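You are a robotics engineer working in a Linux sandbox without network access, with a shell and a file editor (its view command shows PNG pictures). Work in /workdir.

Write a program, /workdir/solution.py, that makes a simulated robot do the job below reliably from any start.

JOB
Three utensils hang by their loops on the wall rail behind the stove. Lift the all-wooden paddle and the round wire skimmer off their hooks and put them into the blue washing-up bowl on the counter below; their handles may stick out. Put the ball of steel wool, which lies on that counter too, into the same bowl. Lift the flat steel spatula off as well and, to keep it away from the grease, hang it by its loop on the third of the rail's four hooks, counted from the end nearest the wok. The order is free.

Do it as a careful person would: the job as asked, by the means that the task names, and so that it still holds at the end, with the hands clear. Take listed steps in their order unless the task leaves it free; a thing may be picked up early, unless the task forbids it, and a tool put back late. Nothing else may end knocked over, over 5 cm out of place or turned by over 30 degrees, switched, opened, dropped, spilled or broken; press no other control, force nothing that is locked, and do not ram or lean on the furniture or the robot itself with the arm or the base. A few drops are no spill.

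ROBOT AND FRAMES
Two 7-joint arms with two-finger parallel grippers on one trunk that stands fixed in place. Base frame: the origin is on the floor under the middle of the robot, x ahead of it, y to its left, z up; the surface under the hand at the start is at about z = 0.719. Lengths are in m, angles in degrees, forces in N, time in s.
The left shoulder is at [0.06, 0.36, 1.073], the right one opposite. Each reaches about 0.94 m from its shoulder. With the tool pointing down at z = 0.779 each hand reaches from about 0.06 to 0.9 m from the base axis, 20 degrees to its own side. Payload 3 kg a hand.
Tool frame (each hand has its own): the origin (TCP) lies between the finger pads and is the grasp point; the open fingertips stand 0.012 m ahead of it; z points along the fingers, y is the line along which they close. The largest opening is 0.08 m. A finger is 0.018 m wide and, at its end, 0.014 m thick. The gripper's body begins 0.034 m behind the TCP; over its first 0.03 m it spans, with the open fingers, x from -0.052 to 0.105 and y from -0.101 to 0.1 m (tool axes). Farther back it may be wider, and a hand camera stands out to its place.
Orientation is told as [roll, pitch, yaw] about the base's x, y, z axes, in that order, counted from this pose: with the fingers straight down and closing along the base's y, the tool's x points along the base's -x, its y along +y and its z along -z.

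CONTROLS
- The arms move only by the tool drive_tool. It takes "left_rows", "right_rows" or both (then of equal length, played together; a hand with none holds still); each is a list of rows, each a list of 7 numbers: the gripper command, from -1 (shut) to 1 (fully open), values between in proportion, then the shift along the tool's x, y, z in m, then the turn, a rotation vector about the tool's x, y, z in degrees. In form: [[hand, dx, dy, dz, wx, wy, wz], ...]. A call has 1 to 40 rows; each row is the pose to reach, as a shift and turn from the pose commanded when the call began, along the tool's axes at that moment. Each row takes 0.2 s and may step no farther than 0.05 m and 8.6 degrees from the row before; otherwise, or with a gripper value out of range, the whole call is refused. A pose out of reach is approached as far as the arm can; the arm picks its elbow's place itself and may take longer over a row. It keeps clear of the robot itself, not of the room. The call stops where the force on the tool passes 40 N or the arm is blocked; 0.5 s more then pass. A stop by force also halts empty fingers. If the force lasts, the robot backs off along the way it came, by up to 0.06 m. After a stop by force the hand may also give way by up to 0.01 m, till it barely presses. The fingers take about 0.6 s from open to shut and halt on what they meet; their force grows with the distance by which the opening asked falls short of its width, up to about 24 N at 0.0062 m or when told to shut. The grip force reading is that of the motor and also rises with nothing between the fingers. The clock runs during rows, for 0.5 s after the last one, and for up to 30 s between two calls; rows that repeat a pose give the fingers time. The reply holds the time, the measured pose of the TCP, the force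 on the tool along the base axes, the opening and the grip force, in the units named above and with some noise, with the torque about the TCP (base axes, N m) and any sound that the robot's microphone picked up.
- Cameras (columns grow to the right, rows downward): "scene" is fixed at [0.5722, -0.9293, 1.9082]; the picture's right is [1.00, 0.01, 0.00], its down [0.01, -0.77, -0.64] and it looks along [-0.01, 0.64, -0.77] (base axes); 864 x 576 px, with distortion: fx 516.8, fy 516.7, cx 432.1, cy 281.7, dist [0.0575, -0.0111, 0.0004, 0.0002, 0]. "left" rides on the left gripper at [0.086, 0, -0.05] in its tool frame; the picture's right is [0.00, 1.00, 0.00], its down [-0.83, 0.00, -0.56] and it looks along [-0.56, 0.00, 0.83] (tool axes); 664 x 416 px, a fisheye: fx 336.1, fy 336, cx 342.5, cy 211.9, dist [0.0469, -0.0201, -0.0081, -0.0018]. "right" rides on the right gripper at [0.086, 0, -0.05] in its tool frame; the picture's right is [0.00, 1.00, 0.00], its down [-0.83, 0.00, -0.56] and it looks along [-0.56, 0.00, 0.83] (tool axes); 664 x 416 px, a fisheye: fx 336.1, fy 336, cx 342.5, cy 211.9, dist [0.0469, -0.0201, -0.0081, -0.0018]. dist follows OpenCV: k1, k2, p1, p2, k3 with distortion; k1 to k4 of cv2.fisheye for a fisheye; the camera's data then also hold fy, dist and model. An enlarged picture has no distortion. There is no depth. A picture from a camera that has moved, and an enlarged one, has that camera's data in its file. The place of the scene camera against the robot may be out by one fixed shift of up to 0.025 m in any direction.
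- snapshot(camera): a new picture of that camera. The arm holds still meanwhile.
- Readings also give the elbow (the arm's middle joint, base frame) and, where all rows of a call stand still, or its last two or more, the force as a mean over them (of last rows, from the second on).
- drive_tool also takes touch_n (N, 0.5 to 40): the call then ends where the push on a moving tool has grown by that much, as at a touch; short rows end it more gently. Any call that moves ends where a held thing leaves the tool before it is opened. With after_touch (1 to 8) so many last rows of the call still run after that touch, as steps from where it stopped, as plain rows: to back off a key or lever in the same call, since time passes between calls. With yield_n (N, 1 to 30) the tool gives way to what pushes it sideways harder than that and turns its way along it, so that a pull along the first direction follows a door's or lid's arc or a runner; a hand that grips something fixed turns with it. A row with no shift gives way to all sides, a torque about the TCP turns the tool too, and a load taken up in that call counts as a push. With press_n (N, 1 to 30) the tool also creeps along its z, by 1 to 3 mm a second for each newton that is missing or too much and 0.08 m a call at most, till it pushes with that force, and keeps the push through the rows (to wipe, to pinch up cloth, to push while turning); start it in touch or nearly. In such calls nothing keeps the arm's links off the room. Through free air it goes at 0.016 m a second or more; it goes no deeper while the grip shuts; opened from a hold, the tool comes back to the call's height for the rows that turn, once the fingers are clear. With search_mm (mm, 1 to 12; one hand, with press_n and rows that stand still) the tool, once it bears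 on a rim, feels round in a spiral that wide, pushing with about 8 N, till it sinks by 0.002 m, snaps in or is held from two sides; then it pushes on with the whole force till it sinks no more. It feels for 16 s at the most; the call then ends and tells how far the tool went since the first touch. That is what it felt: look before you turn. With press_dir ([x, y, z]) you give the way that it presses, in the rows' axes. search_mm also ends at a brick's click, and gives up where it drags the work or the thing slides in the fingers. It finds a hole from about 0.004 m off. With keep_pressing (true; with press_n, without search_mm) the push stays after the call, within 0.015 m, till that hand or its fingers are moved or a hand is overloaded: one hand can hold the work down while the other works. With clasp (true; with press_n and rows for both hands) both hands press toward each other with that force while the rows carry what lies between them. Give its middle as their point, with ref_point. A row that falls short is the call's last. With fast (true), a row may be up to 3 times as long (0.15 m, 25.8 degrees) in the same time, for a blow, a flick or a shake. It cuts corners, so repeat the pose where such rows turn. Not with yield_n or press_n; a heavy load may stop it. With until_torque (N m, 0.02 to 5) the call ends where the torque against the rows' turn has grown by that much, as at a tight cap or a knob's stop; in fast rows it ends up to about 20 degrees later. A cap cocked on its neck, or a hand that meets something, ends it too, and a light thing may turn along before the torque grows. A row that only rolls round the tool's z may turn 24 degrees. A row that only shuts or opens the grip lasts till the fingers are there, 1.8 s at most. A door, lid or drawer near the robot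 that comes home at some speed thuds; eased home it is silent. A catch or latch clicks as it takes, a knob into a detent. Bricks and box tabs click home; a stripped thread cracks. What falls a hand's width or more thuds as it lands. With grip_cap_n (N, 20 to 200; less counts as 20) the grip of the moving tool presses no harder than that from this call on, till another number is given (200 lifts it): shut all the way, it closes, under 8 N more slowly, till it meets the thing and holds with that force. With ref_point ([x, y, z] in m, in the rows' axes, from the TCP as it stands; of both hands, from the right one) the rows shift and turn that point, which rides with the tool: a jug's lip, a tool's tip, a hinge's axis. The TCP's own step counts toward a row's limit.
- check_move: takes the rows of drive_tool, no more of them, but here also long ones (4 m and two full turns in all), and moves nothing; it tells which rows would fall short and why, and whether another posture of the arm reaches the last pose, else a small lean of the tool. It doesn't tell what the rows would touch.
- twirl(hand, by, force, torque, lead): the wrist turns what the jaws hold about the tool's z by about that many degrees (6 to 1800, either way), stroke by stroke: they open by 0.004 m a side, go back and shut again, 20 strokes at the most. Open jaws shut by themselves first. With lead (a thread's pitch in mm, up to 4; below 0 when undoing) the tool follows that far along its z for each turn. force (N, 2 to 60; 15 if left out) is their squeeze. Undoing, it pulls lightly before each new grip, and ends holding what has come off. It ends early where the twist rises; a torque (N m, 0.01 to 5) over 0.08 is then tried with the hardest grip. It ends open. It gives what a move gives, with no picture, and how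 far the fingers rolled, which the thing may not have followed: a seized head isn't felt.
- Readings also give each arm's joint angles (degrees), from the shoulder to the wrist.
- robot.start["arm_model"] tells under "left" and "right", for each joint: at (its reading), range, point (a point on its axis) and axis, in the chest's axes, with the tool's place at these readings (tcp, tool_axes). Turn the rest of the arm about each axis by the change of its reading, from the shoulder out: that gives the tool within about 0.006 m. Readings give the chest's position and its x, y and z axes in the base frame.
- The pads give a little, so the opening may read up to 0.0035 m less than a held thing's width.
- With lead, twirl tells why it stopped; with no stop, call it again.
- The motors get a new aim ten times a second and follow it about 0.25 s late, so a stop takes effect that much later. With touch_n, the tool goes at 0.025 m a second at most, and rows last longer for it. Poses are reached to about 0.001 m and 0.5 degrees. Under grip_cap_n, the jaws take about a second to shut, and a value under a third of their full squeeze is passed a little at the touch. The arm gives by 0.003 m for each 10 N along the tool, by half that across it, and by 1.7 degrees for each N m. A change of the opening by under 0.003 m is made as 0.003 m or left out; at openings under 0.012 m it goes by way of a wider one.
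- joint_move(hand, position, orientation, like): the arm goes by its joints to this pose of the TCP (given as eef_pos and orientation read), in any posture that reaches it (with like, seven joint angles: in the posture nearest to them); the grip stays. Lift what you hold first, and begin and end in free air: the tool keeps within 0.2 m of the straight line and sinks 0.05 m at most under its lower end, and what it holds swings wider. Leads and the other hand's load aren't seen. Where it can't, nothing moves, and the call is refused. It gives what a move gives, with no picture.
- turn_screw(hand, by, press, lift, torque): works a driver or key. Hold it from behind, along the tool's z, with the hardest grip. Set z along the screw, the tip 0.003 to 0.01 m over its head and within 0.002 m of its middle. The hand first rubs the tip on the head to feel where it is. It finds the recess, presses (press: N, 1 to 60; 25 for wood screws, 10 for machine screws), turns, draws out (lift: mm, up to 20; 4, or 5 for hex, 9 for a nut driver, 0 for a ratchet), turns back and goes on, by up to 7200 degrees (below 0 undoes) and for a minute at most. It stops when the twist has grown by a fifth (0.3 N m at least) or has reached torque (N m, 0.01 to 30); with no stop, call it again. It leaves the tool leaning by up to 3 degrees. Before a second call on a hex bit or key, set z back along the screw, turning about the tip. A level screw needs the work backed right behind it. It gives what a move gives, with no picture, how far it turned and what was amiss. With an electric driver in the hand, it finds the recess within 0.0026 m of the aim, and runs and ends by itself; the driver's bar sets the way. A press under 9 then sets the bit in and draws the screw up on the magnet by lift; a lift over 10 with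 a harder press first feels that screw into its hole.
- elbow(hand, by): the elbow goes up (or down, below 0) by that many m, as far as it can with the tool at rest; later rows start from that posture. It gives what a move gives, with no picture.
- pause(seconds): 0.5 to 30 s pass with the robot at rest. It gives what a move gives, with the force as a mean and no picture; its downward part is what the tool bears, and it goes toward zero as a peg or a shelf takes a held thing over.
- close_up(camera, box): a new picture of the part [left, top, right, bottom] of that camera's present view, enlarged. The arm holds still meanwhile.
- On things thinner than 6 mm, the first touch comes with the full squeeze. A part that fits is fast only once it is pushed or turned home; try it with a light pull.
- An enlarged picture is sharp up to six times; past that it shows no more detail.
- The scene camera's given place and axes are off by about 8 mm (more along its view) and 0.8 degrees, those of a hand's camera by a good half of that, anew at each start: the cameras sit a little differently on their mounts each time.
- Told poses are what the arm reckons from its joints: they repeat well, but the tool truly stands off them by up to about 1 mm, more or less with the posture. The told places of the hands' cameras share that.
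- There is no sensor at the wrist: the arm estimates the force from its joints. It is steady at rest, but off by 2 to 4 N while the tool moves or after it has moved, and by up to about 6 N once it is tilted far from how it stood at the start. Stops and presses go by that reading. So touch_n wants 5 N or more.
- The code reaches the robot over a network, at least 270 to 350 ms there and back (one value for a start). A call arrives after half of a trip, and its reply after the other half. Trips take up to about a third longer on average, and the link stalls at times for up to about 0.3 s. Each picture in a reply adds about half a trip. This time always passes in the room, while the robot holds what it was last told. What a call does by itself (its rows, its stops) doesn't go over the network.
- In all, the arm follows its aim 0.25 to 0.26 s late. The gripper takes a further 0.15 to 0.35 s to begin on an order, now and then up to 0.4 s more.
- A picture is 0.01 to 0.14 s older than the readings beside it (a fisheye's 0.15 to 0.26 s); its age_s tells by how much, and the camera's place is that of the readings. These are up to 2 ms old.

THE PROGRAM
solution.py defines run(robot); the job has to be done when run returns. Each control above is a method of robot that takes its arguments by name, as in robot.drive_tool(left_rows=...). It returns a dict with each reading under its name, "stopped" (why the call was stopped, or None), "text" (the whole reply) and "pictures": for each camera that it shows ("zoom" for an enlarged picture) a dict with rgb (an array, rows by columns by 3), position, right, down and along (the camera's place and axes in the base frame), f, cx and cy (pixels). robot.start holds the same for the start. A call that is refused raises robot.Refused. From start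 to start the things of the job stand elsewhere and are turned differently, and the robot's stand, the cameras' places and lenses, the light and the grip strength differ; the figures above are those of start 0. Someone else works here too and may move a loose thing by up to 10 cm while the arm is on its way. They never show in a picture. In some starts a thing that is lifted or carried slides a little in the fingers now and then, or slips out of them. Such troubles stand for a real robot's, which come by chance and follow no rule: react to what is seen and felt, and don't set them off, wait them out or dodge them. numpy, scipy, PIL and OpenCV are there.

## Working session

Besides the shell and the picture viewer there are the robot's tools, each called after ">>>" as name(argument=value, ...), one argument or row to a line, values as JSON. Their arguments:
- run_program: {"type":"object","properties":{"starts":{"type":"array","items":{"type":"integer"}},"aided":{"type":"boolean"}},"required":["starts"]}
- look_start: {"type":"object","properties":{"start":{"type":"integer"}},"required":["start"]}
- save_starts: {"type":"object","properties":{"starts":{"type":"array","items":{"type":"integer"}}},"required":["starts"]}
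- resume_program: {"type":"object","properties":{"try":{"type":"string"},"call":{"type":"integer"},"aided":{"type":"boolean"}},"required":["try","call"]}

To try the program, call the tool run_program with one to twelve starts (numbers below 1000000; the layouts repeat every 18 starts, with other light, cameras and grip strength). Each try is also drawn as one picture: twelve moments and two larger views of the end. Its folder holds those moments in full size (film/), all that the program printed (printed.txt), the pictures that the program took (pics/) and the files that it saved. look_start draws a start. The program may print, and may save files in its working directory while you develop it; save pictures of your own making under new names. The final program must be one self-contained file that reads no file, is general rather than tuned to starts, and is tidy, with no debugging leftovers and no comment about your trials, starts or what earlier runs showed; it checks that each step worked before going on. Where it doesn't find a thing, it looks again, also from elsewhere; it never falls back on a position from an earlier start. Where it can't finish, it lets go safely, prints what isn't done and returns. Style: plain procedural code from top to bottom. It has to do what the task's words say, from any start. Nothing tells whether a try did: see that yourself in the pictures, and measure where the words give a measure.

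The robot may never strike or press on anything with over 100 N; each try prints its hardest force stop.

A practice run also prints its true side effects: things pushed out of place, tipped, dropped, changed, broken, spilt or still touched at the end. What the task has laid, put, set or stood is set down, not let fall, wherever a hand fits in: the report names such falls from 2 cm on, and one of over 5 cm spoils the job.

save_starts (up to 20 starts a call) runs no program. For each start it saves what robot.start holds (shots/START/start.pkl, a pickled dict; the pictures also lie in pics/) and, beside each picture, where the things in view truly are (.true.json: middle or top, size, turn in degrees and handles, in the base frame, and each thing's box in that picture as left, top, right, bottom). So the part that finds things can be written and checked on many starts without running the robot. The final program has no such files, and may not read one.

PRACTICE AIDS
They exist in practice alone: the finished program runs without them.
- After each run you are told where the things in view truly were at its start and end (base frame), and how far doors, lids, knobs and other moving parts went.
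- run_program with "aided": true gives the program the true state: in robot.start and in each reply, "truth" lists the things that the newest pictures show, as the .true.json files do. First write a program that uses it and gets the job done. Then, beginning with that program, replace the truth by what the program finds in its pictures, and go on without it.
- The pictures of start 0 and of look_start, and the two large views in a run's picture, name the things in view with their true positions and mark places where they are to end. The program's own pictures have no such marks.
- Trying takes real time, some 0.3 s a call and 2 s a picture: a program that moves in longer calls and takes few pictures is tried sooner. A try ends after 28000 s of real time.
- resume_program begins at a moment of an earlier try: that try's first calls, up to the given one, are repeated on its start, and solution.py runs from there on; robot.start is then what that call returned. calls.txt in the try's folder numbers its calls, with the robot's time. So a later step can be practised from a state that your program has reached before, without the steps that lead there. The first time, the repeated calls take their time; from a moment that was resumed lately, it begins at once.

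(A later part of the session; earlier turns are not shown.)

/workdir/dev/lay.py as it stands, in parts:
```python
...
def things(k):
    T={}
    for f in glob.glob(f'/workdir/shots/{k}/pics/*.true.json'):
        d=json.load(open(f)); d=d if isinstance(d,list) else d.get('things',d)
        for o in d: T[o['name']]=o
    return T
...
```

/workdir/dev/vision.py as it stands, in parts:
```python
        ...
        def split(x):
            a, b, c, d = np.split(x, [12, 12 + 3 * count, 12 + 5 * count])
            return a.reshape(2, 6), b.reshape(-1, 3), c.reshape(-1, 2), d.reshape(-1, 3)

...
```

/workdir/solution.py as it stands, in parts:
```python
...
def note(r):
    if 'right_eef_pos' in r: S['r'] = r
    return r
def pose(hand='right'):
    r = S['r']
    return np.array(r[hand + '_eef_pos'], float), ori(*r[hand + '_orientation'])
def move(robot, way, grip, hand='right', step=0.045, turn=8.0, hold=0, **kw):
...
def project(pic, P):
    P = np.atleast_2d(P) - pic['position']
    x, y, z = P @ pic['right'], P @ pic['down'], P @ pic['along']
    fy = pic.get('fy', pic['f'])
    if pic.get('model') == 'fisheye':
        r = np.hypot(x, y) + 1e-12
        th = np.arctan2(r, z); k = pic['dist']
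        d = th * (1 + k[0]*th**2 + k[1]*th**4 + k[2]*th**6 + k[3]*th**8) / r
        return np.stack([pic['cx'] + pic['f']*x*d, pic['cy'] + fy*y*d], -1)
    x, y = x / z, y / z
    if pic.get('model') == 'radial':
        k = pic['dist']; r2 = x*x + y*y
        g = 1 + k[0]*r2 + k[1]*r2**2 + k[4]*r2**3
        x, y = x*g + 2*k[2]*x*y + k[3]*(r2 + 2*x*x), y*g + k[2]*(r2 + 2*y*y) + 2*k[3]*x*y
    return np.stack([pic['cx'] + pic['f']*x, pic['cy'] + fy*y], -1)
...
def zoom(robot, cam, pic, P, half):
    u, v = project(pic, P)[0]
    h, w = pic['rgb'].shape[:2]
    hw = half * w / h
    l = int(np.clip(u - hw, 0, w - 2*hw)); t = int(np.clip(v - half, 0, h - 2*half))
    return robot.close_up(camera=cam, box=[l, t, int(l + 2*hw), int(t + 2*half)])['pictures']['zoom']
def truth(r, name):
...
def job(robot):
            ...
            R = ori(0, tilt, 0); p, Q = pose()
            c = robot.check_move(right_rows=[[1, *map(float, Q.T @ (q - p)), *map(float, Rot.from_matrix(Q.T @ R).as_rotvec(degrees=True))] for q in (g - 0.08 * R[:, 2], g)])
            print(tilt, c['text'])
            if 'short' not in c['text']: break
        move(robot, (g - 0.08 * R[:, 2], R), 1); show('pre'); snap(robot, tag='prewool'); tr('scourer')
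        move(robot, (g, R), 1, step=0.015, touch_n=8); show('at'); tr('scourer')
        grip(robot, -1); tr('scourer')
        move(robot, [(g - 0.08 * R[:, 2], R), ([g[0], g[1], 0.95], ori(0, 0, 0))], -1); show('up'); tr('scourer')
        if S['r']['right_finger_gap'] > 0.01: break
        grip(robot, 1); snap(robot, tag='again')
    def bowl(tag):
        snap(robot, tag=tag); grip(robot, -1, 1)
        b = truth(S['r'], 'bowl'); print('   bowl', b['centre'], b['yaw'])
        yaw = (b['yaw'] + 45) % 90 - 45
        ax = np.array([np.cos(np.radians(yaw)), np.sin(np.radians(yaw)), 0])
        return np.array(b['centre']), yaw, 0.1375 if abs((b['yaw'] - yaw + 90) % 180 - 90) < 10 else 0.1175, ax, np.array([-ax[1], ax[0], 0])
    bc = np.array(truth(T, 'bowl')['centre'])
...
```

```bash
cd /workdir/dev; cat > main.py <<'E'
"""Put the paddle, the skimmer and the steel wool into the bowl and hang the spatula on the third hook.

The right arm does the handling. The left arm holds its camera beside the rail and watches the loops.
Lengths are in metres and angles in degrees, in the base frame unless said otherwise. A utensil's pose
is the middle of its loop and a frame: x through the loop, z up the handle (the base axes as it hangs).
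"""
import itertools

import cv2
import numpy as np
from scipy.optimize import least_squares
from scipy.spatial.transform import Rotation

AHEAD, LEFT, UP = UPRIGHT = np.eye(3)

# Sizes of the things.
COUNTER_Z = 0.719
WOOL_RADIUS = 0.037
RIM_Z, RIM_HALF, RIM_CORNER = COUNTER_Z + 0.15, np.array([0.18, 0.16]), 0.08
FLOOR_Z, FLOOR_HALF = COUNTER_Z + 0.007, np.array([0.1375, 0.1175])
STOVE_TOP, KNOB_TOP, KNOB_REACH, KNOB_INSET = COUNTER_Z + 0.09, COUNTER_Z + 0.072, 0.027, 0.095
HANDLE_RADIUS, HANDLE_LENGTH, LOOP_OVER_HANDLE = 0.0093, 0.116, 0.016
LOOP_TO_TIP = {"paddle": 0.322, "skimmer": 0.346, "spatula": 0.332}
HOOK_COUNT, TARGET_HOOK = 4, 3

# A hook, from the middle of a loop that hangs on it: its root, its tip, and the way (x, z, lean of
# the utensil) on which the loop passes along it without rubbing.
HOOK_ROOT, HOOK_TIP = np.array([0.028, 0, 0.005]), np.array([-0.032, 0, 0.016])
HOOK_PATH = np.array([(0, 0.0047, 0), (-0.015, 0.0053, 15), (-0.0243, 0.0062, 26), (-0.032, 0.0158, 36),
                      (-0.042, 0.029, 36)])
HOOK_NUDGES = 0.002 * np.array([0 * UP, 0 * UP, UP, -UP, LEFT, -LEFT])

# The robot. The open hand is a set of boxes (lowest and highest corner) in the tool frame.
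FINGERS_DOWN = np.diag([-1.0, 1.0, -1.0])
CAMERA_ON_TOOL = np.array([0.086, 0, -0.05])
HAND_BOXES = [((-0.009, 0.04, -0.034), (0.009, 0.056, 0.012)), ((-0.009, -0.056, -0.034), (0.009, -0.04, 0.012)),
              ((-0.024, -0.102, -0.1), (0.024, 0.102, -0.034)), ((-0.055, -0.015, -0.086), (-0.024, 0.015, -0.04)),
              ((0.024, -0.025, -0.09), (0.112, 0.025, -0.045)), ((-0.045, -0.045, -0.2), (0.045, 0.045, -0.1))]
EASY_POSTURE = [0, 0, 0, 110, 0, 40, 0]
FREE_AIR = np.array([0.45, -0.38, 1.2])

readings = {}   # the robot's newest readings
jaws = {}       # each hand's gripper command
mounts = {}     # how each hand camera sits off its told place: shift and turn (radians) in its own axes
known = {}      # what has been found in this run


class Trouble(Exception):
    """A step did not work out."""


def require(condition, complaint):
    if not condition:
        raise Trouble(complaint)


# ---------------------------------------------------------------- geometry

def length(v):
    return np.linalg.norm(v, axis=-1)


def unit(v):
    return v / length(v)[..., None]


def turn(axis, degrees):
    return Rotation.from_rotvec(axis * degrees, degrees=True).as_matrix()


def turn_between(axes, other):
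    return Rotation.from_matrix(axes.T @ other).as_rotvec(degrees=True)


def tool_axes(pitch, yaw=0, roll=0):
    return turn(UP, yaw) @ turn(LEFT, pitch) @ turn(AHEAD, roll) @ FINGERS_DOWN


def grid(origin, across, along, us, vs):
    return origin + us[None, :, None] * across + vs[:, None, None] * along


def level_grid(centre, z, half, cell):
    steps = np.arange(-half, half + cell / 2, cell)
    return grid(np.array([centre[0], centre[1], z]), LEFT, AHEAD, steps, steps)


def meeting_point(eyes, rays):
    """The point nearest to the rays, and by how much they miss it."""
    across = [np.eye(3) - np.outer(ray, ray) for ray in rays]
    point = np.linalg.lstsq(sum(across), sum(m @ eye for m, eye in zip(across, eyes)), rcond=None)[0]
    return point, max(length(m @ (point - eye)) for m, eye in zip(across, eyes))


def beyond_box(points, low, high):
    out = np.maximum(low - points, points - high)
    return length(np.maximum(out, 0)) + np.minimum(out.max(-1), 0)


def beyond_rim(points, centre, yaw):
    """Level distance from the outline of the bowl's rim; below zero inside it."""
    half = RIM_HALF - RIM_CORNER
    return beyond_box(((points - centre) @ turn(UP, yaw))[..., :2], -half, half) - RIM_CORNER


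# ---------------------------------------------------------------- moving

def tool_pose(hand="right"):
    roll, pitch, yaw = readings[hand + "_orientation"]
    return np.array(readings[hand + "_eef_pos"]), tool_axes(pitch, yaw, roll)


def rows_to(poses, hand="right"):
    position, axes = tool_pose(hand)
    return [[jaws[hand], *((p - position) @ axes).tolist(), *turn_between(axes, a).tolist()] for p, a in poses]


def move(robot, position, axes, hand="right", step=0.045, within=0.005, **options):
    """Drive the tool along a straight line. True if it arrived without being stopped."""
    for _ in range(2):
        start, start_axes = tool_pose(hand)
        spin = turn_between(start_axes, axes)
        count = min(40, 1 + int(max(length(position - start) / step, length(spin) / (8 if step > 0.01 else 3))))
        shares = np.arange(1, count + 1) / count
        poses = [(start + (position - start) * s, start_axes @ turn(spin, s)) for s in shares]
        readings.update(robot.drive_tool(**{hand + "_rows": rows_to(poses, hand)}, **options))
        if readings["stopped"]:
            return False
        reached, reached_axes = tool_pose(hand)
        miss = max(length(position - reached), 0.001 * length(turn_between(reached_axes, axes)))
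        if miss < within:
            break
    return miss < 0.005


def swing(robot, position, axes):
    """Go through free air by the joints, which also unwinds the right arm; in a line where that is refused."""
    orientation = Rotation.from_matrix(axes @ FINGERS_DOWN).as_euler("xyz", degrees=True)
    try:
        readings.update(robot.joint_move(hand="right", position=position.tolist(), orientation=orientation.tolist(),
                                         like=EASY_POSTURE))
    except robot.Refused:
        return move(robot, position, axes)
    return not readings["stopped"]


def in_reach(robot, poses):
    return "short" not in robot.check_move(right_rows=rows_to(poses))["text"]


def set_jaws(robot, opening):
    """Open the right hand that wide, or shut it with 0. Gives the gap that is left."""
    jaws["right"] = opening / 0.04 - 1
    readings.update(robot.drive_tool(right_rows=rows_to([tool_pose()] * 2)))
    return readings["right_finger_gap"]


def holding():
    return jaws["right"] == -1 and readings["right_finger_gap"] > 0.008


def rise(robot):
    """From over the counter go straight up, then into free air and an easy posture."""
    position, axes = tool_pose()
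    if position[2] < 1.0:
        move(robot, np.array([position[0], position[1], 1.0]), axes)
    move(robot, FREE_AIR, tool_axes(0))
    require(tool_pose()[0][2] > RIM_Z + 0.04 and swing(robot, FREE_AIR, tool_axes(0)), "the arm is not free")


# ---------------------------------------------------------------- pictures

def look(robot, camera="right"):
    return dict(robot.snapshot(camera=camera)["pictures"][camera], camera=camera)


def watch(robot, point, radius):
    """An enlarged picture of the left camera round a point."""
    view = known["side view"]
    half = min(150, radius * view["f"] / length(point - view["position"]))
    size = np.array(view["rgb"].shape[1::-1])
    corner = np.clip(project(view, point) - half, 0, size - 2 * half)
    box = [int(v) for v in (*corner, *(corner + 2 * half))]
    return dict(robot.close_up(camera="left", box=box)["pictures"]["zoom"], camera="left")


def camera_pose(pic, mount=None):
    mount = mounts[pic["camera"]] if mount is None else mount
    axes = np.array([pic["right"], pic["down"], pic["along"]])
    return pic["position"] + mount[:3] @ axes, Rotation.from_rotvec(mount[3:]).as_matrix() @ axes


def project(pic, points):
    eye, axes = camera_pose(pic)
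    x, y, z = np.moveaxis((points - eye) @ axes.T, -1, 0)
    if pic.get("model") == "fisheye":
        r = np.hypot(x, y) + 1e-12
        angle = np.minimum(np.arctan2(r, z), 1.3)
        scale = angle * np.polyval([*pic["dist"][::-1], 1], angle ** 2) / r
    else:
        scale = 1 / np.maximum(z, 1e-6)
    return np.stack([pic["cx"] + pic["f"] * x * scale, pic["cy"] + pic.get("fy", pic["f"]) * y * scale], -1)


def sample(pic, image, points):
    """What an image made from the picture shows at a grid of points in the room; nan out of view."""
    pixels = project(pic, points).clip(-9, 9999).astype(np.float32)
    return cv2.remap(image, pixels, None, cv2.INTER_LINEAR, borderValue=(np.nan,) * 3)


def colours(pic, blur):
    return cv2.GaussianBlur(pic["rgb"].astype(np.float32), (0, 0), blur)


def tint(pic, more, less):
    """By how much one colour ("r", "g" or "b") outweighs another, whatever the brightness."""
    rgb = colours(pic, 0.8)
    return (rgb[..., "rgb".index(more)] - rgb[..., "rgb".index(less)]) / (rgb.sum(2) + 20)


def wood(pic):
    """From 0 to 1: how much redder than the wall each pixel is."""
    if "wood" not in pic:
        red = tint(pic, "r", "g")
        pic["wood"] = np.clip((red - np.median(red) - 0.015) / 0.07, 0, 1)
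    return pic["wood"]


# ---------------------------------------------------------------- seeing the utensils

def sight_handles(pic):
    """Rays to the tops of the three largest upright wooden bars, from left to right."""
    eye = camera_pose(pic)[0]
    plane = grid(eye + 0.5 * AHEAD, LEFT, -UP, np.arange(-0.6, 0.6, 0.002), np.arange(-0.4, 0.3, 0.002))
    mask = (sample(pic, wood(pic), plane) > 0.5).astype(np.uint8)
    mask = cv2.morphologyEx(mask, cv2.MORPH_OPEN, np.ones((35, 3), np.uint8))
    count, labels, stats, _ = cv2.connectedComponentsWithStats(mask)
    tops = []
    for k in sorted(range(1, count), key=lambda k: -stats[k, cv2.CC_STAT_AREA]):
        row = stats[k, cv2.CC_STAT_TOP]
        columns = np.nonzero(labels[row + 10] == k)[0]
        if row > 0 and 3 <= len(columns) <= 25:
            tops.append(plane[row, columns].mean(0))
    return [unit(top - eye) for top in sorted(tops[:3], key=lambda top: -top[1])]


def wood_edges(pic, points, outward, reach):
    """Move each point along its outward line to where the wood ends, and tell for which that worked."""
    steps = np.linspace(-reach, reach, 49)
    inside = sample(pic, wood(pic), points[:, None] + steps[None, :, None] * outward[:, None])
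    gain = np.cumsum(np.nan_to_num(inside) - 0.5, axis=1)
    rough = steps[(gain - np.minimum.accumulate(gain, axis=1)).argmax(1)]
    pixel = 0.001 / length(project(pic, points + 0.001 * outward) - project(pic, points)).clip(0.001)
    steps = np.linspace(-3.5, 3.5, 29)
    lines = points[:, None] + (rough[:, None] + steps * pixel[:, None])[..., None] * outward[:, None]
    inside = sample(pic, wood(pic), lines)
    good = (inside[:, 0] - inside[:, -1] > 0.4) & (np.abs(rough) < 0.97 * reach)
    change = length(np.diff(np.nan_to_num(sample(pic, colours(pic, 0.5), lines)), axis=1))
    change = np.maximum(change - 0.5 * change.max(1, keepdims=True), 0) + 1e-9
    offset = rough + pixel * (change @ (steps[1:] + steps[:-1]) / 2) / change.sum(1)
    return points + offset[:, None] * outward, good


def handle_outline(pic, loop, axis, reach):
    """Find a handle's sides and upper end near where they are expected.

    For each point found: its depth under the loop, its offset from the handle's axis, and the
    normal of the plane through the camera in which it was seen.
    """
    eye = camera_pose(pic)[0]
    sight = loop - LOOP_OVER_HANDLE * axis - eye
    side = unit(np.cross(axis, sight))
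    crest = -np.cross(side, axis) * np.sign(sight @ axis)
    arc = np.radians(np.linspace(-45, 45, 8))[:, None]
    sides = np.repeat([side, -side], 20, axis=0)
    depth = LOOP_OVER_HANDLE + np.r_[np.tile(np.linspace(0.01, HANDLE_LENGTH - 0.01, 20), 2), np.zeros(8)]
    offset = HANDLE_RADIUS * np.r_[sides, np.cos(arc) * crest + np.sin(arc) * side]
    tangent = np.r_[np.tile(axis, (40, 1)), np.cos(arc) * side - np.sin(arc) * crest]
    outward = np.r_[sides, np.tile(unit(np.cross(sight, side)), (8, 1))]
    found, good = wood_edges(pic, loop - depth[:, None] * axis + offset, outward, reach)
    return depth[good], offset[good], unit(np.cross(tangent, found - eye))[good]


def soften(errors):
    """Keep outliers from ruling a fit."""
    return errors / (1 + errors ** 2 / 4) ** 0.35


def fit_rail(pics, loops):
    """Fit the hanging handles and the mounts of both hand cameras to all the pictures at once."""
    count = len(loops)
    cameras = list(mounts)

    def unpack(x):
        errors, loops, leans, shifts = np.split(x, [12, 12 + 3 * count, 12 + 5 * count])
        return errors.reshape(2, 6), loops.reshape(-1, 3), leans.reshape(-1, 2), shifts.reshape(-1, 3)

    def misfit(x, outlines):
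        errors, loops, leans, shifts = unpack(x)
        axes = np.c_[leans, np.ones(count)]
        terms = [(errors / np.repeat([0.004, 0.006], 3)).ravel(), leans.ravel() / 0.01, shifts.ravel() / 0.0003]
        for pic, shift, (which, depth, offset, normal) in zip(pics, shifts, outlines):
            eye, view = camera_pose(pic, errors[cameras.index(pic["camera"])])
            points = loops[which] - depth[:, None] * axes[which] + offset - eye - shift
            noise = 0.0002 + 0.6 * length(loops.mean(0) - pic["position"]) / pic["f"]
            terms.append(0.5 * soften((points * (normal @ view)).sum(1) / noise))
        return np.concatenate(terms)

    x = np.r_[np.ravel(list(mounts.values())), np.ravel(loops), np.zeros(2 * count + 3 * len(pics))]
    for reach in (0.02, 0.008, 0.003):
        outlines = []
        for pic in pics:
            parts = [handle_outline(pic, loop, unit(np.r_[lean, 1]), reach) for loop, lean in zip(*unpack(x)[1:3])]
            depth, offset, normal = (np.concatenate(column) for column in zip(*parts))
            which = np.repeat(np.arange(count), [len(part[0]) for part in parts])
            outlines.append((which, depth, offset, normal @ camera_pose(pic)[1].T))
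        fit = least_squares(misfit, x, x_scale=0.001, max_nfev=15, args=(outlines,))
        x = fit.x
        mounts.update(zip(cameras, unpack(x)[0]))
    points_seen = np.bincount(np.concatenate([outline[0] for outline in outlines]), minlength=count)
    require(points_seen.min() > 80 and np.std(fit.fun) < 0.8, "the pictures of the rail do not agree")
    return unpack(x)[1]


def fit_handle(pic, loop, frame, axes, slack):
    """The pose of one utensil, or None if it is not there.

    slack tells how far it may have shifted along, and turned (radians) about, the given axes.
    """
    eye = camera_pose(pic)[0]

    def moved(x):
        return loop + axes @ x[:3], Rotation.from_rotvec(axes @ x[3:]).as_matrix() @ frame

    def gaps(x, depth, offset, normal):
        new_loop, new_frame = moved(x)
        return ((new_loop - depth[:, None] * new_frame[:, 2] + offset - eye) * normal).sum(1)

    x = np.zeros(6)
    for reach in (0.03, 0.012, 0.005, 0.003):
        outline = handle_outline(pic, moved(x)[0], moved(x)[1][:, 2], reach)
        x = least_squares(lambda x: np.r_[x / slack, soften(gaps(x, *outline) * 8 / reach)], x, x_scale=slack).x
    return moved(x) if np.sum(np.abs(gaps(x, *outline)) < 0.001) >= 16 else None


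def steeliness(pics, centre, half_width, half_height):
    """How much bluer than the wall an upright patch is: above zero for steel, far below for wood."""
    patch = grid(centre, LEFT, UP, np.linspace(-half_width, half_width, 9), np.linspace(-half_height, half_height, 9))
    blues = [tint(pic, "b", "r") for pic in pics]
    values = np.array([sample(pic, blue - np.median(blue), patch) for pic, blue in zip(pics, blues)])
    require(np.isfinite(values).any(), "a part of the rail is out of view")
    return np.nanmedian(values)


def name_utensils(pics, loops):
    """Tell the utensils by their heads: wood, open wire, sheet steel."""
    heads = np.array([steeliness(pics, loop - 0.29 * UP, 0.018, 0.018) for loop in loops])
    require(np.diff(np.sort(heads)).min() > 0.03, "the utensils cannot be told apart")
    return dict(zip(("paddle", "skimmer", "spatula"), loops[np.argsort(heads)]))


def list_hooks(pics, loops):
    """Where a loop hangs on each hook, from left to right. The empty hook is where the steel rail goes on."""
    along = loops[0, 1] - loops[:, 1]
    slots = np.round(along / np.diff(along).min())
    pitch, first = np.polyfit(slots, loops, 1)
    choices = [first + np.arange(start, start + HOOK_COUNT)[:, None] * pitch
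               for start in range(int(slots[-1]) - HOOK_COUNT + 1, 1)]
    require(choices, "the hooks are not evenly spaced")
    return max(choices, key=lambda hooks: min(steeliness(pics, hook + HOOK_ROOT, 0.04, 0.006) for hook in hooks))


# ---------------------------------------------------------------- seeing the counter

def find_wool(pic, centre, half):
    """The middle of a ring of fine, bristly texture within that square, or None."""
    cell, border = 0.0015, 40
    plane = level_grid(centre, COUNTER_Z + 0.022, half + border * cell, cell)
    light = sample(pic, np.log(colours(pic, 0.6).mean(2) + 8), plane)
    hidden = cv2.dilate(np.isnan(light).astype(np.uint8), np.ones((7, 7), np.uint8)) > 0
    light = np.nan_to_num(light)
    rough = np.minimum(cv2.GaussianBlur(np.abs(light - cv2.medianBlur(light, 5)), (0, 0), 1.0) / 0.06, 1)
    rough[hidden] = 0
    u, v = np.mgrid[-36:37, -36:37] * cell
    radius, sector = np.hypot(u, v), ((np.arctan2(u, v) / np.pi + 1) * 4).astype(int) % 8

    def sectors(inner, outer):
        parts = [(sector == k) & (radius > inner) & (radius < outer) for k in range(8)]
        return np.sort([cv2.filter2D(rough, -1, (part / part.sum()).astype(np.float32)) for part in parts], 0)

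    score = sectors(0.015, WOOL_RADIUS - 0.002)[:3].mean(0) - sectors(WOOL_RADIUS + 0.004, 0.054)[3:5].mean(0)
    score, plane = (a[border:-border, border:-border] for a in (score, plane))
    if score.max() < 0.35:
        return None
    weight = np.maximum(score - 0.6 * score.max(), 0) * (length(plane - plane.reshape(-1, 3)[score.argmax()]) < 0.02)
    return np.tensordot(weight, plane, 2) / weight.sum()


def bowl_blue(pic):
    """From 0 to 1: how well each pixel has the bowl's colour."""
    blue = tint(pic, "b", "g")
    return np.clip((blue - min(np.percentile(blue, 25), 0) - 0.1) / 0.06, 0, 1)


def find_bowl(pic):
    """The middle of the rim, the heading of its long axis, and the share of its outline that was seen."""
    blue = bowl_blue(pic)
    centre, yaws = pic["position"] + 0.2 * AHEAD, np.arange(-90, 90, 6)
    for cell, half, band in ((0.008, 0.56, 0.02), (0.002, 0.02, 0.008)):
        border = round(0.24 / cell)
        plane = level_grid(centre, RIM_Z, half + border * cell, cell)
        seen = np.nan_to_num(sample(pic, blue, plane) - 0.5)
        window = level_grid(np.zeros(3), 0, border * cell, cell)
        matches = []
        for yaw in yaws:
            out = beyond_rim(window, 0, yaw) / band
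            outline = (-np.clip(4 * out, -1, 1) * np.clip(2 - 2 * np.abs(out), 0, 1)).astype(np.float32)
            match = cv2.matchTemplate(seen, outline / outline.clip(0).sum(), cv2.TM_CCORR)
            _, score, _, (column, row) = cv2.minMaxLoc(match)
            matches.append((plane[row + border, column + border], yaw, score))
        centre, yaw, score = max(matches, key=lambda match: match[2])
        yaws = yaw + np.arange(-8, 9)
    return centre, yaw, score


def find_stove(pic):
    """The stove's dark blue front panel: its x and the y of both ends of what is in view, or None."""
    blue = tint(pic, "b", "r")
    bowl = cv2.morphologyEx((bowl_blue(pic) > 0.9).astype(np.uint8), cv2.MORPH_OPEN, np.ones((15, 15), np.uint8))
    blue[cv2.dilate(bowl, np.ones((13, 13), np.uint8)) > 0] = np.nan
    xs, ys = np.arange(0.25, 0.75, 0.002), np.arange(-0.9, 0.9, 0.005)

    def band(*depths):
        return np.mean([sample(pic, blue, grid((STOVE_TOP - d) * UP, LEFT, AHEAD, ys, xs)) for d in depths], 0)

    upper, lower = band(0.011, 0.019, 0.029), band(0.037, 0.047, 0.057)
    contrast = np.minimum(upper, lower) - np.maximum(band(0.074, 0.084), band(-0.003, -0.013))
    row = np.nan_to_num(contrast).clip(0, 0.1).sum(1).argmax()
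    panel = (np.nan_to_num((upper + lower)[row] / 2 - np.nanmedian(blue)) > 0.07).astype(np.uint8)[None]
    panel = cv2.morphologyEx(panel, cv2.MORPH_OPEN, np.ones((1, 3), np.uint8))
    panel = cv2.morphologyEx(panel, cv2.MORPH_CLOSE, np.ones((1, 11), np.uint8))
    count, labels = cv2.connectedComponents(panel)
    span = max((ys[labels[0] == k] for k in range(1, count)), key=len, default=[])
    return (xs[row], span[0], span[-1]) if len(span) > 45 else None


# ---------------------------------------------------------------- looking round

def counter_views(robot):
    """Pictures of the counter from one place after another, for as long as they are asked for."""
    for x, y, z in ((0.36, -0.27, 1.08), (0.36, -0.05, 1.12), (0.38, -0.55, 1.1), (0.6, -0.45, 1.2), (0.5, -0.2, 1.25)):
        swing(robot, np.array([x, y, z]), tool_axes(10))
        yield look(robot)


def survey_counter(robot):
    """Find the stove and, roughly, the bowl."""
    for pic in counter_views(robot):
        stove, (centre, yaw, seen) = find_stove(pic), find_bowl(pic)
        if stove:
            known.setdefault("stove", stove)
        if seen > 0.15:
            known.setdefault("bowl", (centre, yaw))
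        if "stove" in known and "bowl" in known:
            return
    raise Trouble("the stove or the bowl is not to be seen")


def locate_bowl(robot):
    """Measure the bowl from above, following it if it has moved. The hand stays there; gives the picture."""
    for aside in (0, 0, 0.06, -0.06, -0.15):
        above = np.array([known["bowl"][0][0] + 0.04, known["bowl"][0][1] + aside, 1.14])
        move(robot, above, tool_axes(6))
        require(not readings["stopped"], "the way to the bowl was cut short")
        pic = look(robot)
        centre, yaw, seen = find_bowl(pic)
        if seen > 0.15:
            known["bowl"] = centre, yaw
        if seen > 0.35 and length((centre - above)[:2]) < 0.11:
            return pic
    raise Trouble("the bowl is not to be seen")


def sight_rail(robot):
    """Find the three loops roughly, from two places that both show them. Also gives those pictures."""
    sightings = []
    for x, y in ((0.5, -0.2), (0.5, -0.45), (0.45, -0.32), (0.45, -0.05), (0.45, -0.6), (0.55, -0.36)):
        swing(robot, np.array([x, y, 1.31]), tool_axes(-58))
        pic = look(robot)
        rays = sight_handles(pic)
        if len(rays) < 3:
            continue
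        for other, other_rays in sightings:
            eyes = camera_pose(pic)[0], camera_pose(other)[0]
            tops, misses = map(np.array, zip(*(meeting_point(eyes, pair) for pair in zip(rays, other_rays))))
            if misses.max() < 0.01 and np.ptp(tops[:, [0, 2]], axis=0).max() < 0.03:
                return tops + LOOP_OVER_HANDLE * UP, [other, pic]
        sightings.append((pic, rays))
    raise Trouble("the utensils are not to be seen")


def survey_rail(robot):
    """Post the left camera, measure and name the utensils, and find the hook for the spatula."""
    loops, wide_pics = sight_rail(robot)
    axes = tool_axes(-64, -50)
    post = loops[0] + [-0.22, 0.3, -0.02] - axes @ CAMERA_ON_TOOL
    move(robot, np.array([0.45, post[1] + 0.05, 1.45]), tool_axes(-35, -25), hand="left")
    move(robot, post, axes, hand="left")
    known["side view"] = look(robot, "left")
    pics = wide_pics + [watch(robot, loop - 0.05 * UP, 0.09) for loop in loops]
    for offset, pitch, yaw, roll in (((-0.15, -0.12, -0.02), -62, 28, 0), ((-0.14, 0, -0.08), -75, 0, 0),
                                     ((-0.14, 0, 0.01), -62, 0, 75), ((-0.14, 0, 0.01), -62, 0, -75),
                                     ((-0.14, 0.1, -0.02), -62, -20, 0), ((-0.14, 0, 0.03), -40, 0, 0)):
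        move(robot, loops.mean(0) + offset, tool_axes(pitch, yaw) @ turn(UP, roll))
        pics.append(look(robot))
    move(robot, loops.mean(0) + [-0.3, -0.05, -0.08], tool_axes(-30))
    loops = fit_rail(pics, loops)
    known["loops"] = name_utensils(wide_pics, loops)
    known["hooks"] = list_hooks(wide_pics, loops)


def target_hook():
    """The wok stands on the stove, so the hooks count from the stove's side."""
    stove_on_left = np.mean(known["stove"][1:]) > known["hooks"][:, 1].mean()
    return known["hooks"][TARGET_HOOK - 1 if stove_on_left else -TARGET_HOOK]


# ---------------------------------------------------------------- the steel wool

def bowl_lane():
    """The bowl's axes with x along the side that points most nearly ahead, and half the floor's length that way."""
    yaw = known["bowl"][1]
    quarters = round(yaw / 90)
    return turn(UP, yaw - 90 * quarters), FLOOR_HALF[quarters % 2]


def locate_wool(robot):
    """Find the steel wool, and measure it from close above."""
    for pic in counter_views(robot):
        wool = find_wool(pic, pic["position"] + 0.25 * AHEAD, 0.4)
        if wool is not None:
            move(robot, np.array([wool[0] + 0.02, wool[1], 1.1]), tool_axes(10))
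            move(robot, np.array([wool[0] + 0.02, wool[1], 0.97]), tool_axes(10))
            wool = find_wool(look(robot), wool, 0.12)
            if wool is not None:
                return wool
            rise(robot)
    raise Trouble("the steel wool is not to be seen")


def clearance(points):
    """How near the points come to the counter, the stove, its knobs or the bowl."""
    front, right_end, left_end = known["stove"]
    stove = beyond_box(points, (front - 0.003, right_end - 0.008, 0), (2, left_end + 0.008, STOVE_TOP))
    knobs = beyond_box(points, (front - KNOB_REACH, right_end + KNOB_INSET, KNOB_TOP - 0.035), (2, left_end, KNOB_TOP))
    height = points[..., 2] - RIM_Z
    bowl = np.maximum(beyond_rim(points, *known["bowl"]) + 0.25 * np.maximum(-height - 0.03, 0), height)
    return min(stove.min(), knobs.min(), bowl.min(), points[..., 2].min() - COUNTER_Z + 0.003)


def plan_wool_grasp(robot, wool):
    """Three poses down to the steel wool: as upright as the things beside it allow, and in reach both ways."""
    hand = np.array([point for low, high in HAND_BOXES for point in itertools.product(
        *(np.linspace(a, b, 2 + int((b - a) / 0.015)) for a, b in zip(low, high)))])
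    plans = []
    for pitch, yaw, back in itertools.product(range(10, -31, -5), (0, 15, -15, 30, -30, 60, -60), (0.002, 0.008)):
        axes = tool_axes(pitch, yaw)
        grasp = wool - back * turn(UP, yaw)[:, 0] + 0.001 * UP
        near = grasp - 0.045 * axes[:, 2]
        way = [near + 0.15 * UP, near, grasp]
        swept = np.r_[np.linspace(way[0], near, 8), np.linspace(near, grasp, 4)[1:]]
        room = clearance(swept[:, None] + hand @ axes.T)
        cost = abs(pitch) / 10 + abs(yaw) / 20 + back / 0.005 + max(0.012 - room, 0) / 0.002
        if room > 0.001:
            plans.append((cost, [(position, axes) for position in way]))
    for _, way in sorted(plans, key=lambda plan: plan[0])[:25]:
        if in_reach(robot, way + way[1::-1] + [(FREE_AIR, tool_axes(0))]):
            return way
    raise Trouble("there is no room to grasp the steel wool")


def pick_wool(robot, wool):
    """Lift the steel wool, unless it turns out to lie elsewhere by now. Gives the hand's pitch."""
    high, near, grasp = plan_wool_grasp(robot, wool)
    if move(robot, *high) and move(robot, *near, step=0.02, within=0.002):
        still = find_wool(look(robot), wool, 0.04)
        there = still is not None and abs((still - wool) @ near[1][:, 1]) < 0.012
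        if there and move(robot, *grasp, step=0.005, touch_n=7) and set_jaws(robot, 0) < 0.02:
            set_jaws(robot, 0.08)
        move(robot, *near, step=0.02)
    move(robot, *high)
    rise(robot)
    require(holding(), "the steel wool is not in the hand")
    return np.degrees(np.arcsin(-length(grasp[1][:2, 2])))


def lay_wool(robot, pitch):
    """Set the steel wool down on the bowl's floor, between the places for the two utensils."""
    for allowance in (0.015, 0.025, 0.035):
        locate_bowl(robot)
        lane = bowl_lane()[0]
        axes = lane @ tool_axes(pitch / 2.5)
        spot = known["bowl"][0] + 0.035 * lane[:, 0] + (FLOOR_Z + 0.014 - RIM_Z) * UP
        if move(robot, spot + 0.2 * UP, axes) and move(robot, spot + 0.05 * UP, axes, step=0.01, touch_n=8):
            move(robot, spot, axes, step=0.004, touch_n=5)
        require(holding(), "the steel wool slipped out of the hand")
        down = length(tool_pose()[0] - spot) < allowance
        if down:
            set_jaws(robot, 0.08)
        move(robot, tool_pose()[0] + 0.25 * UP, axes)
        if down:
            return
    raise Trouble("the steel wool does not get down to the bowl's floor")


def wool_in_bowl(robot):
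    wool = find_wool(locate_bowl(robot), known["bowl"][0], 0.16)
    return wool is not None and beyond_rim(wool, *known["bowl"]) < -0.04


def stow_wool(robot):
    set_jaws(robot, 0.08)
    if not wool_in_bowl(robot):
        lay_wool(robot, pick_wool(robot, locate_wool(robot)))
        require(wool_in_bowl(robot), "the steel wool is not in the bowl")


# ---------------------------------------------------------------- the utensils

def note_grip(loop, frame):
    position, axes = tool_pose()
    known["grip"] = (loop - position) @ axes, axes.T @ frame


def held_pose():
    (position, axes), (loop, frame) = tool_pose(), known["grip"]
    return position + axes @ loop, axes @ frame


def carry(robot, loop, frame, **options):
    """Bring the held utensil to a pose. True if it arrived without being stopped."""
    axes = frame @ known["grip"][1].T
    arrived = move(robot, loop - axes @ known["grip"][0], axes, **options)
    require(holding(), "it slipped out of the hand")
    return arrived


def check_grip(robot):
    """See from the side how the utensil sits in the fingers, where it can slide and swivel."""
    for radius in (0.08, 0.13):
        loop, frame = held_pose()
        pic = watch(robot, loop - 0.04 * frame[:, 2], radius)
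        seen = fit_handle(pic, loop, frame, tool_pose()[1], np.array([0.01, 0.0001, 0.02, 0.001, 0.2, 0.001]))
        if seen:
            return note_grip(*seen)


def follow_hook(robot, hook, path):
    """Lead the loop along a path by the hook. False at the first touch."""
    return all(carry(robot, hook + [x, 0, z], turn(LEFT, lean), step=0.004, within=0.0015, touch_n=6)
               for x, z, lean in path)


def facing_pose(loop):
    """A pose from which the right camera shows the whole of a hanging utensil."""
    return loop + [-0.17, 0, -0.09], tool_axes(-60, np.clip(45 * (loop[1] + 0.3), 0, 10))


def see_hanging(robot, loop):
    """The loop of a utensil that hangs about there, seen from where the hand is, or None."""
    seen = fit_handle(look(robot), loop, UPRIGHT, UPRIGHT, np.array([0.0002, 0.01, 0.0005, 0.02, 0.02, 0.001]))
    return seen and seen[0]


def grasp_handle(robot, name):
    """Grip a hanging utensil by its handle, low enough for the hand to stay clear of the hook."""
    loop = known["loops"][name]
    far, far_axes = facing_pose(loop)
    axes = turn(far_axes[:, 1], -20) @ far_axes
    depth = 0.1 if name == "spatula" else 0.088
    set_jaws(robot, 0.06)
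    require(swing(robot, far, far_axes) and move(robot, loop - depth * UP - 0.06 * axes[:, 2], axes), "it is out of reach")
    loop = see_hanging(robot, loop)
    require(loop is not None, "it is not on its hook")
    require(move(robot, loop - depth * UP, axes, step=0.01, within=0.0006, touch_n=10), "the hand did not get to it")
    require(abs(set_jaws(robot, 0) - 2 * HANDLE_RADIUS) < 0.004, "the fingers missed its handle")
    note_grip(loop, UPRIGHT)
    return loop


def unhook(robot, hook):
    """Lead the held loop off a hook, looking where it really is after every touch, and draw back."""
    for nudge in HOOK_NUDGES:
        loop, frame = held_pose()
        x, _, z = loop - hook
        if (hook + HOOK_TIP - loop) @ frame[:, 0] > 0.007:
            require(carry(robot, loop - 0.03 * AHEAD, frame, step=0.005, touch_n=8), "it is caught at the rail")
            return
        xs, zs, leans = HOOK_PATH[::-1].T
        if abs(z - np.interp(x, xs, zs)) > 0.012:
            carry(robot, loop + (xs[0] - 0.01 - x) * AHEAD, frame, step=0.004, touch_n=6)
        else:
            x = min(x + 0.004, 0)
            path = [(x, np.interp(x, xs, zs), np.interp(x, xs, leans)), *HOOK_PATH[HOOK_PATH[:, 0] < x - 0.002]]
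            follow_hook(robot, hook + nudge, path)
        check_grip(robot)
    raise Trouble("it does not come off its hook")


def rest_on_hook(robot, hook):
    """Lower the held loop till the hook bears it. True if it is felt and seen to do so."""
    arrived = carry(robot, hook - 0.008 * UP, UPRIGHT, step=0.002, touch_n=5)
    borne = not arrived and readings["stopped"]
    check_grip(robot)
    return bool(borne) and np.all(np.abs(held_pose()[0] - hook) < [0.02, 0.006, 0.006])


def leave_rail(robot):
    """Open the hand and draw it straight back from the wall."""
    set_jaws(robot, 0.06)
    position, axes = tool_pose()
    move(robot, position - 0.06 * axes[:, 2], axes, step=0.02)


def hang(robot, hook):
    """Thread the held utensil's loop onto a hook and let go once the hook bears it."""
    x, z, lean = HOOK_PATH[-1]
    for nudge in HOOK_NUDGES:
        require(carry(robot, hook + [x - 0.03, 0, z], turn(LEFT, lean)), "the hook is out of reach")
        check_grip(robot)
        if follow_hook(robot, hook + nudge, HOOK_PATH[::-1]) and rest_on_hook(robot, hook + nudge):
            return leave_rail(robot)
        check_grip(robot)
        unhook(robot, hook)
    raise Trouble("its loop does not go onto the hook")


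def resting_pose(name):
    """A utensil's pose in the bowl: its head on the floor at the near end, its handle on the far rim."""
    lane, half = bowl_lane()
    side = -1 if name == "paddle" else 1
    slope = np.degrees(np.arctan2(RIM_Z - FLOOR_Z + 0.003, 2 * half + 0.015))
    frame = lane @ turn(UP, -3 * side) @ turn(LEFT, 90 - slope)
    tip = known["bowl"][0] + lane @ [0.008 - half, 0.048 * side, FLOOR_Z + 0.008 - RIM_Z]
    return tip + LOOP_TO_TIP[name] * frame[:, 2], frame


def lay_utensil(robot, name):
    """Carry the held utensil from the rail to the bowl and let go once it lies there."""
    loop, frame = held_pose()
    carry(robot, loop + [-0.04, 0, -0.03], turn(LEFT, 45))
    for allowance in (0.015, 0.03, 0.045):
        locate_bowl(robot)
        loop, frame = resting_pose(name)
        if carry(robot, loop + 0.2 * UP, frame) and carry(robot, loop + 0.03 * UP, frame, step=0.01, touch_n=8):
            carry(robot, loop, frame, step=0.004, touch_n=6)
        down = length(held_pose()[0] - loop) < allowance
        if down:
            set_jaws(robot, 0.04)
        position, axes = tool_pose()
        move(robot, position + 0.2 * UP, axes)
        if down:
            return
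    raise Trouble("it does not get down into the bowl")


def utensil_in_bowl(robot, name):
    """Whether a wooden handle shows in the bowl about where that utensil belongs."""
    pic = locate_bowl(robot)
    loop, frame = resting_pose(name)
    strip = grid(loop, frame[:, 1], -frame[:, 2], np.arange(-0.03, 0.03, 0.002), np.arange(0.05, 0.12, 0.005))
    return (sample(pic, tint(pic, "r", "b"), strip) > 0.15).any(1).mean() > 0.6


def stow_utensil(robot, name):
    unhook(robot, grasp_handle(robot, name))
    lay_utensil(robot, name)
    require(utensil_in_bowl(robot, name), "it is not in the bowl")


def rehang_spatula(robot):
    hook = target_hook()
    move(robot, *facing_pose(hook))
    require(see_hanging(robot, hook) is None or length(hook - known["loops"]["spatula"]) < 0.02, "its hook is taken")
    unhook(robot, grasp_handle(robot, "spatula"))
    hang(robot, hook)
    move(robot, *facing_pose(hook))
    require(see_hanging(robot, hook) is not None, "it is not on the hook")


# ---------------------------------------------------------------- the job

def run(robot):
    readings.update(robot.start)
    jaws.update(left=1.0, right=1.0)
    mounts.update(left=np.zeros(6), right=np.zeros(6))
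    known.clear()
    left_start = tool_pose("left")
    survey_rail(robot)
    survey_counter(robot)
    for attempt in range(4):
        try:
            stow_wool(robot)
            break
        except Trouble as t:
            print(t)
    stow_utensil(robot, "paddle")
    stow_utensil(robot, "skimmer")
    rehang_spatula(robot)
    move(robot, FREE_AIR, tool_axes(0))
E
cat > debug.py <<'E'


# ======== development wrapper
import pickle, sys, traceback, time
np.set_printoptions(precision=4, suppress=True, linewidth=220)
REC = []
def _truth(name):
    for r in reversed(REC):
        for o in (r[2].get('truth') or []):
            if name in o['name']: return o
        if r[2].get('truth') is not None and 'pictures' in r[2] and r[0] in ('drive_tool',): pass
def _wrap_robot(robot):
    class R:
        Refused = robot.Refused
        start = robot.start
        def __getattr__(self, n):
            def f(**kw):
                st = [fr.name for fr in traceback.extract_stack()[:-1] if fr.name not in ('g', '<genexpr>', 'move', 'look')]
                where = '/'.join(st[st.index('_run') + 1:] if '_run' in st else st[-3:])
                try: r = getattr(robot, n)(**kw)
                except robot.Refused as x:
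                    print(len(REC), where, n, 'REFUSED', x); raise
                REC.append((n, kw, r, where))
                if 'right_eef_pos' in r and n != 'check_move':
                    h = 'left' if 'left_rows' in kw else 'right'
                    print(len(REC), where, 't', r['t'], r[h + '_eef_pos'], r[h + '_orientation'], 'F', r[h + '_ft_force'], 'gap', r[h + '_finger_gap'], 'q', [round(q) for q in r[h + '_joint angles']], ('STOP ' + r['stopped'][:110]) if r['stopped'] else '', ('SOUND ' + r['text'][r['text'].find('sound'):][:80]) if 'sound' in r['text'] else '')
                elif n == 'check_move': print(len(REC), where, r['text'][:200])
                else: print(len(REC), where, n)
                return r
            return f
    return R()
def _say(name, extra=None):
    f = globals()[name]
    def g(*a, **k):
        t0 = time.process_time(); r = f(*a, **k)
        try: e = extra(r, a) if extra else ''
        except Exception as x: e = repr(x)
        print('     >', name, r if not isinstance(r, tuple) or name != 'fit_handle' else (r[0], r[1][:, 2]), e, '(%.1fs)' % (time.process_time() - t0))
        return r
    globals()[name] = g
def _c(name):
    o = _truth(name)
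    return o and (o['centre'], o['yaw'], o['tilt'])
def _grip(r, a):
    loop, frame = held_pose()
    return 'loop', loop, 'lean %.1f' % np.degrees(np.arctan2(frame[0, 2], frame[2, 2])), 'in hand', known['grip'][0], 'angle %.1f' % np.degrees(np.arctan2(known['grip'][1][2, 2], -known['grip'][1][0, 2])), [(n, _c(n)) for n in LOOP_TO_TIP if _c(n) and length(np.array(_c(n)[0]) - loop) < 0.18]
_say('fit_rail', lambda r, a: (mounts, _c('paddle'))); _say('fit_handle'); _say('find_wool', lambda r, a: _c('scourer')); _say('find_bowl', lambda r, a: _c('bowl')); _say('find_stove')
_say('steeliness'); _say('list_hooks'); _say('check_grip', _grip); _say('rest_on_hook'); _say('utensil_in_bowl'); _say('plan_wool_grasp', lambda r, a: '')
_run = run
_run.__code__ = _run.__code__.replace(co_name='_run')
def run(robot):
    out = sys.stdout; sys.stdout = open('log.txt', 'w', buffering=1)
    try: _run(_wrap_robot(robot))
    except Exception: traceback.print_exc(file=sys.stdout); print(traceback.format_exc()[-400:], file=out)
    finally:
        pickle.dump((robot.start, REC), open('rec.pkl', 'wb')); sys.stdout.close(); sys.stdout = out
        for l in open('log.txt'):
            if not l[0].isdigit() and not l.startswith(' ') and len(l) < 200: print(l.rstrip())
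E
cat main.py debug.py > ../solution.py; python -c "
import sys; sys.path.insert(0,'..'); import solution"; df -h /workdir | tail -1; du -sh ../runs
```

```text
/dev/vda        252G  2.0G   80G   3% /
477M	../runs
```

>>> run_program(
  starts=[4,8],
  aided=true,
)

```text
start 4: the program ran to its end; ended at 279 s after 147 calls; force stops 0; side effects: none; picture: runs/009_start4/film.png
truly, at the start (base frame, m): wooden rice paddle middle [0.908, -0.37, 1.222], turned -90.0 degrees; washing up bowl middle [0.637, -0.417, 0.794], turned 99.0 degrees; noodle skimmer middle [0.909, -0.24, 1.21], turned -90.0 degrees; steel scourer middle [0.375, -0.449, 0.737], turned -26.0 degrees; wok spatula middle [0.908, -0.11, 1.217], turned -90.0 degrees; utensil peg three top [0.908, -0.37, 1.383], turned -90.0 degrees
truly, at the end (base frame, m): wooden rice paddle middle [0.678, -0.454, 0.814], turned -78.0 degrees; washing up bowl middle [0.637, -0.417, 0.794], turned 99.0 degrees; noodle skimmer middle [0.664, -0.371, 0.813], turned -85.0 degrees; steel scourer middle [0.672, -0.412, 0.741], turned -14.0 degrees; wok spatula middle [0.908, -0.37, 1.217], turned -90.0 degrees; utensil peg three top [0.908, -0.37, 1.383], turned -90.0 degrees
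truly, parts that move: extractor fan switch turns from -10 (shut) to 10 (open) degrees: -10 at the start, -10 to -10 on the way, -10 at the end; right ring knob turns from 0 (shut) to 160 (open) degrees: -0 at the start, -0 to -0 on the way, -0 at the end
the steel wool is not in the hand

start 8: the program ran to its end; ended at 242 s after 129 calls; force stops 0; side effects: none; picture: runs/009_start8/film.png
truly, at the start (base frame, m): wooden rice paddle middle [0.858, -0.37, 1.222], turned -90.0 degrees; washing up bowl middle [0.633, -0.416, 0.794], turned -98.0 degrees; noodle skimmer middle [0.859, -0.24, 1.21], turned -90.0 degrees; steel scourer middle [0.367, -0.24, 0.737], turned 22.0 degrees; wok spatula middle [0.858, -0.11, 1.217], turned -90.0 degrees; utensil peg three top [0.858, -0.37, 1.383], turned -90.0 degrees
truly, at the end (base frame, m): wooden rice paddle middle [0.663, -0.459, 0.814], turned -94.0 degrees; washing up bowl middle [0.633, -0.416, 0.794], turned -97.0 degrees; noodle skimmer middle [0.672, -0.38, 0.813], turned -100.0 degrees; steel scourer middle [0.667, -0.421, 0.741], turned 6.0 degrees; wok spatula middle [0.854, -0.37, 1.217], turned -90.0 degrees; utensil peg three top [0.858, -0.37, 1.383], turned -90.0 degrees
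truly, parts that move: extractor fan switch turns from -10 (shut) to 10 (open) degrees: -10 at the start, -10 to -10 on the way, -10 at the end; right ring knob turns from 0 (shut) to 160 (open) degrees: -0 at the start, -0 to -0 on the way, -0 at the end; stove cupboard right door turns from 0 (shut) to 105 (open) degrees: 0 at the start, 0 to 0 on the way, 0 at the end
```

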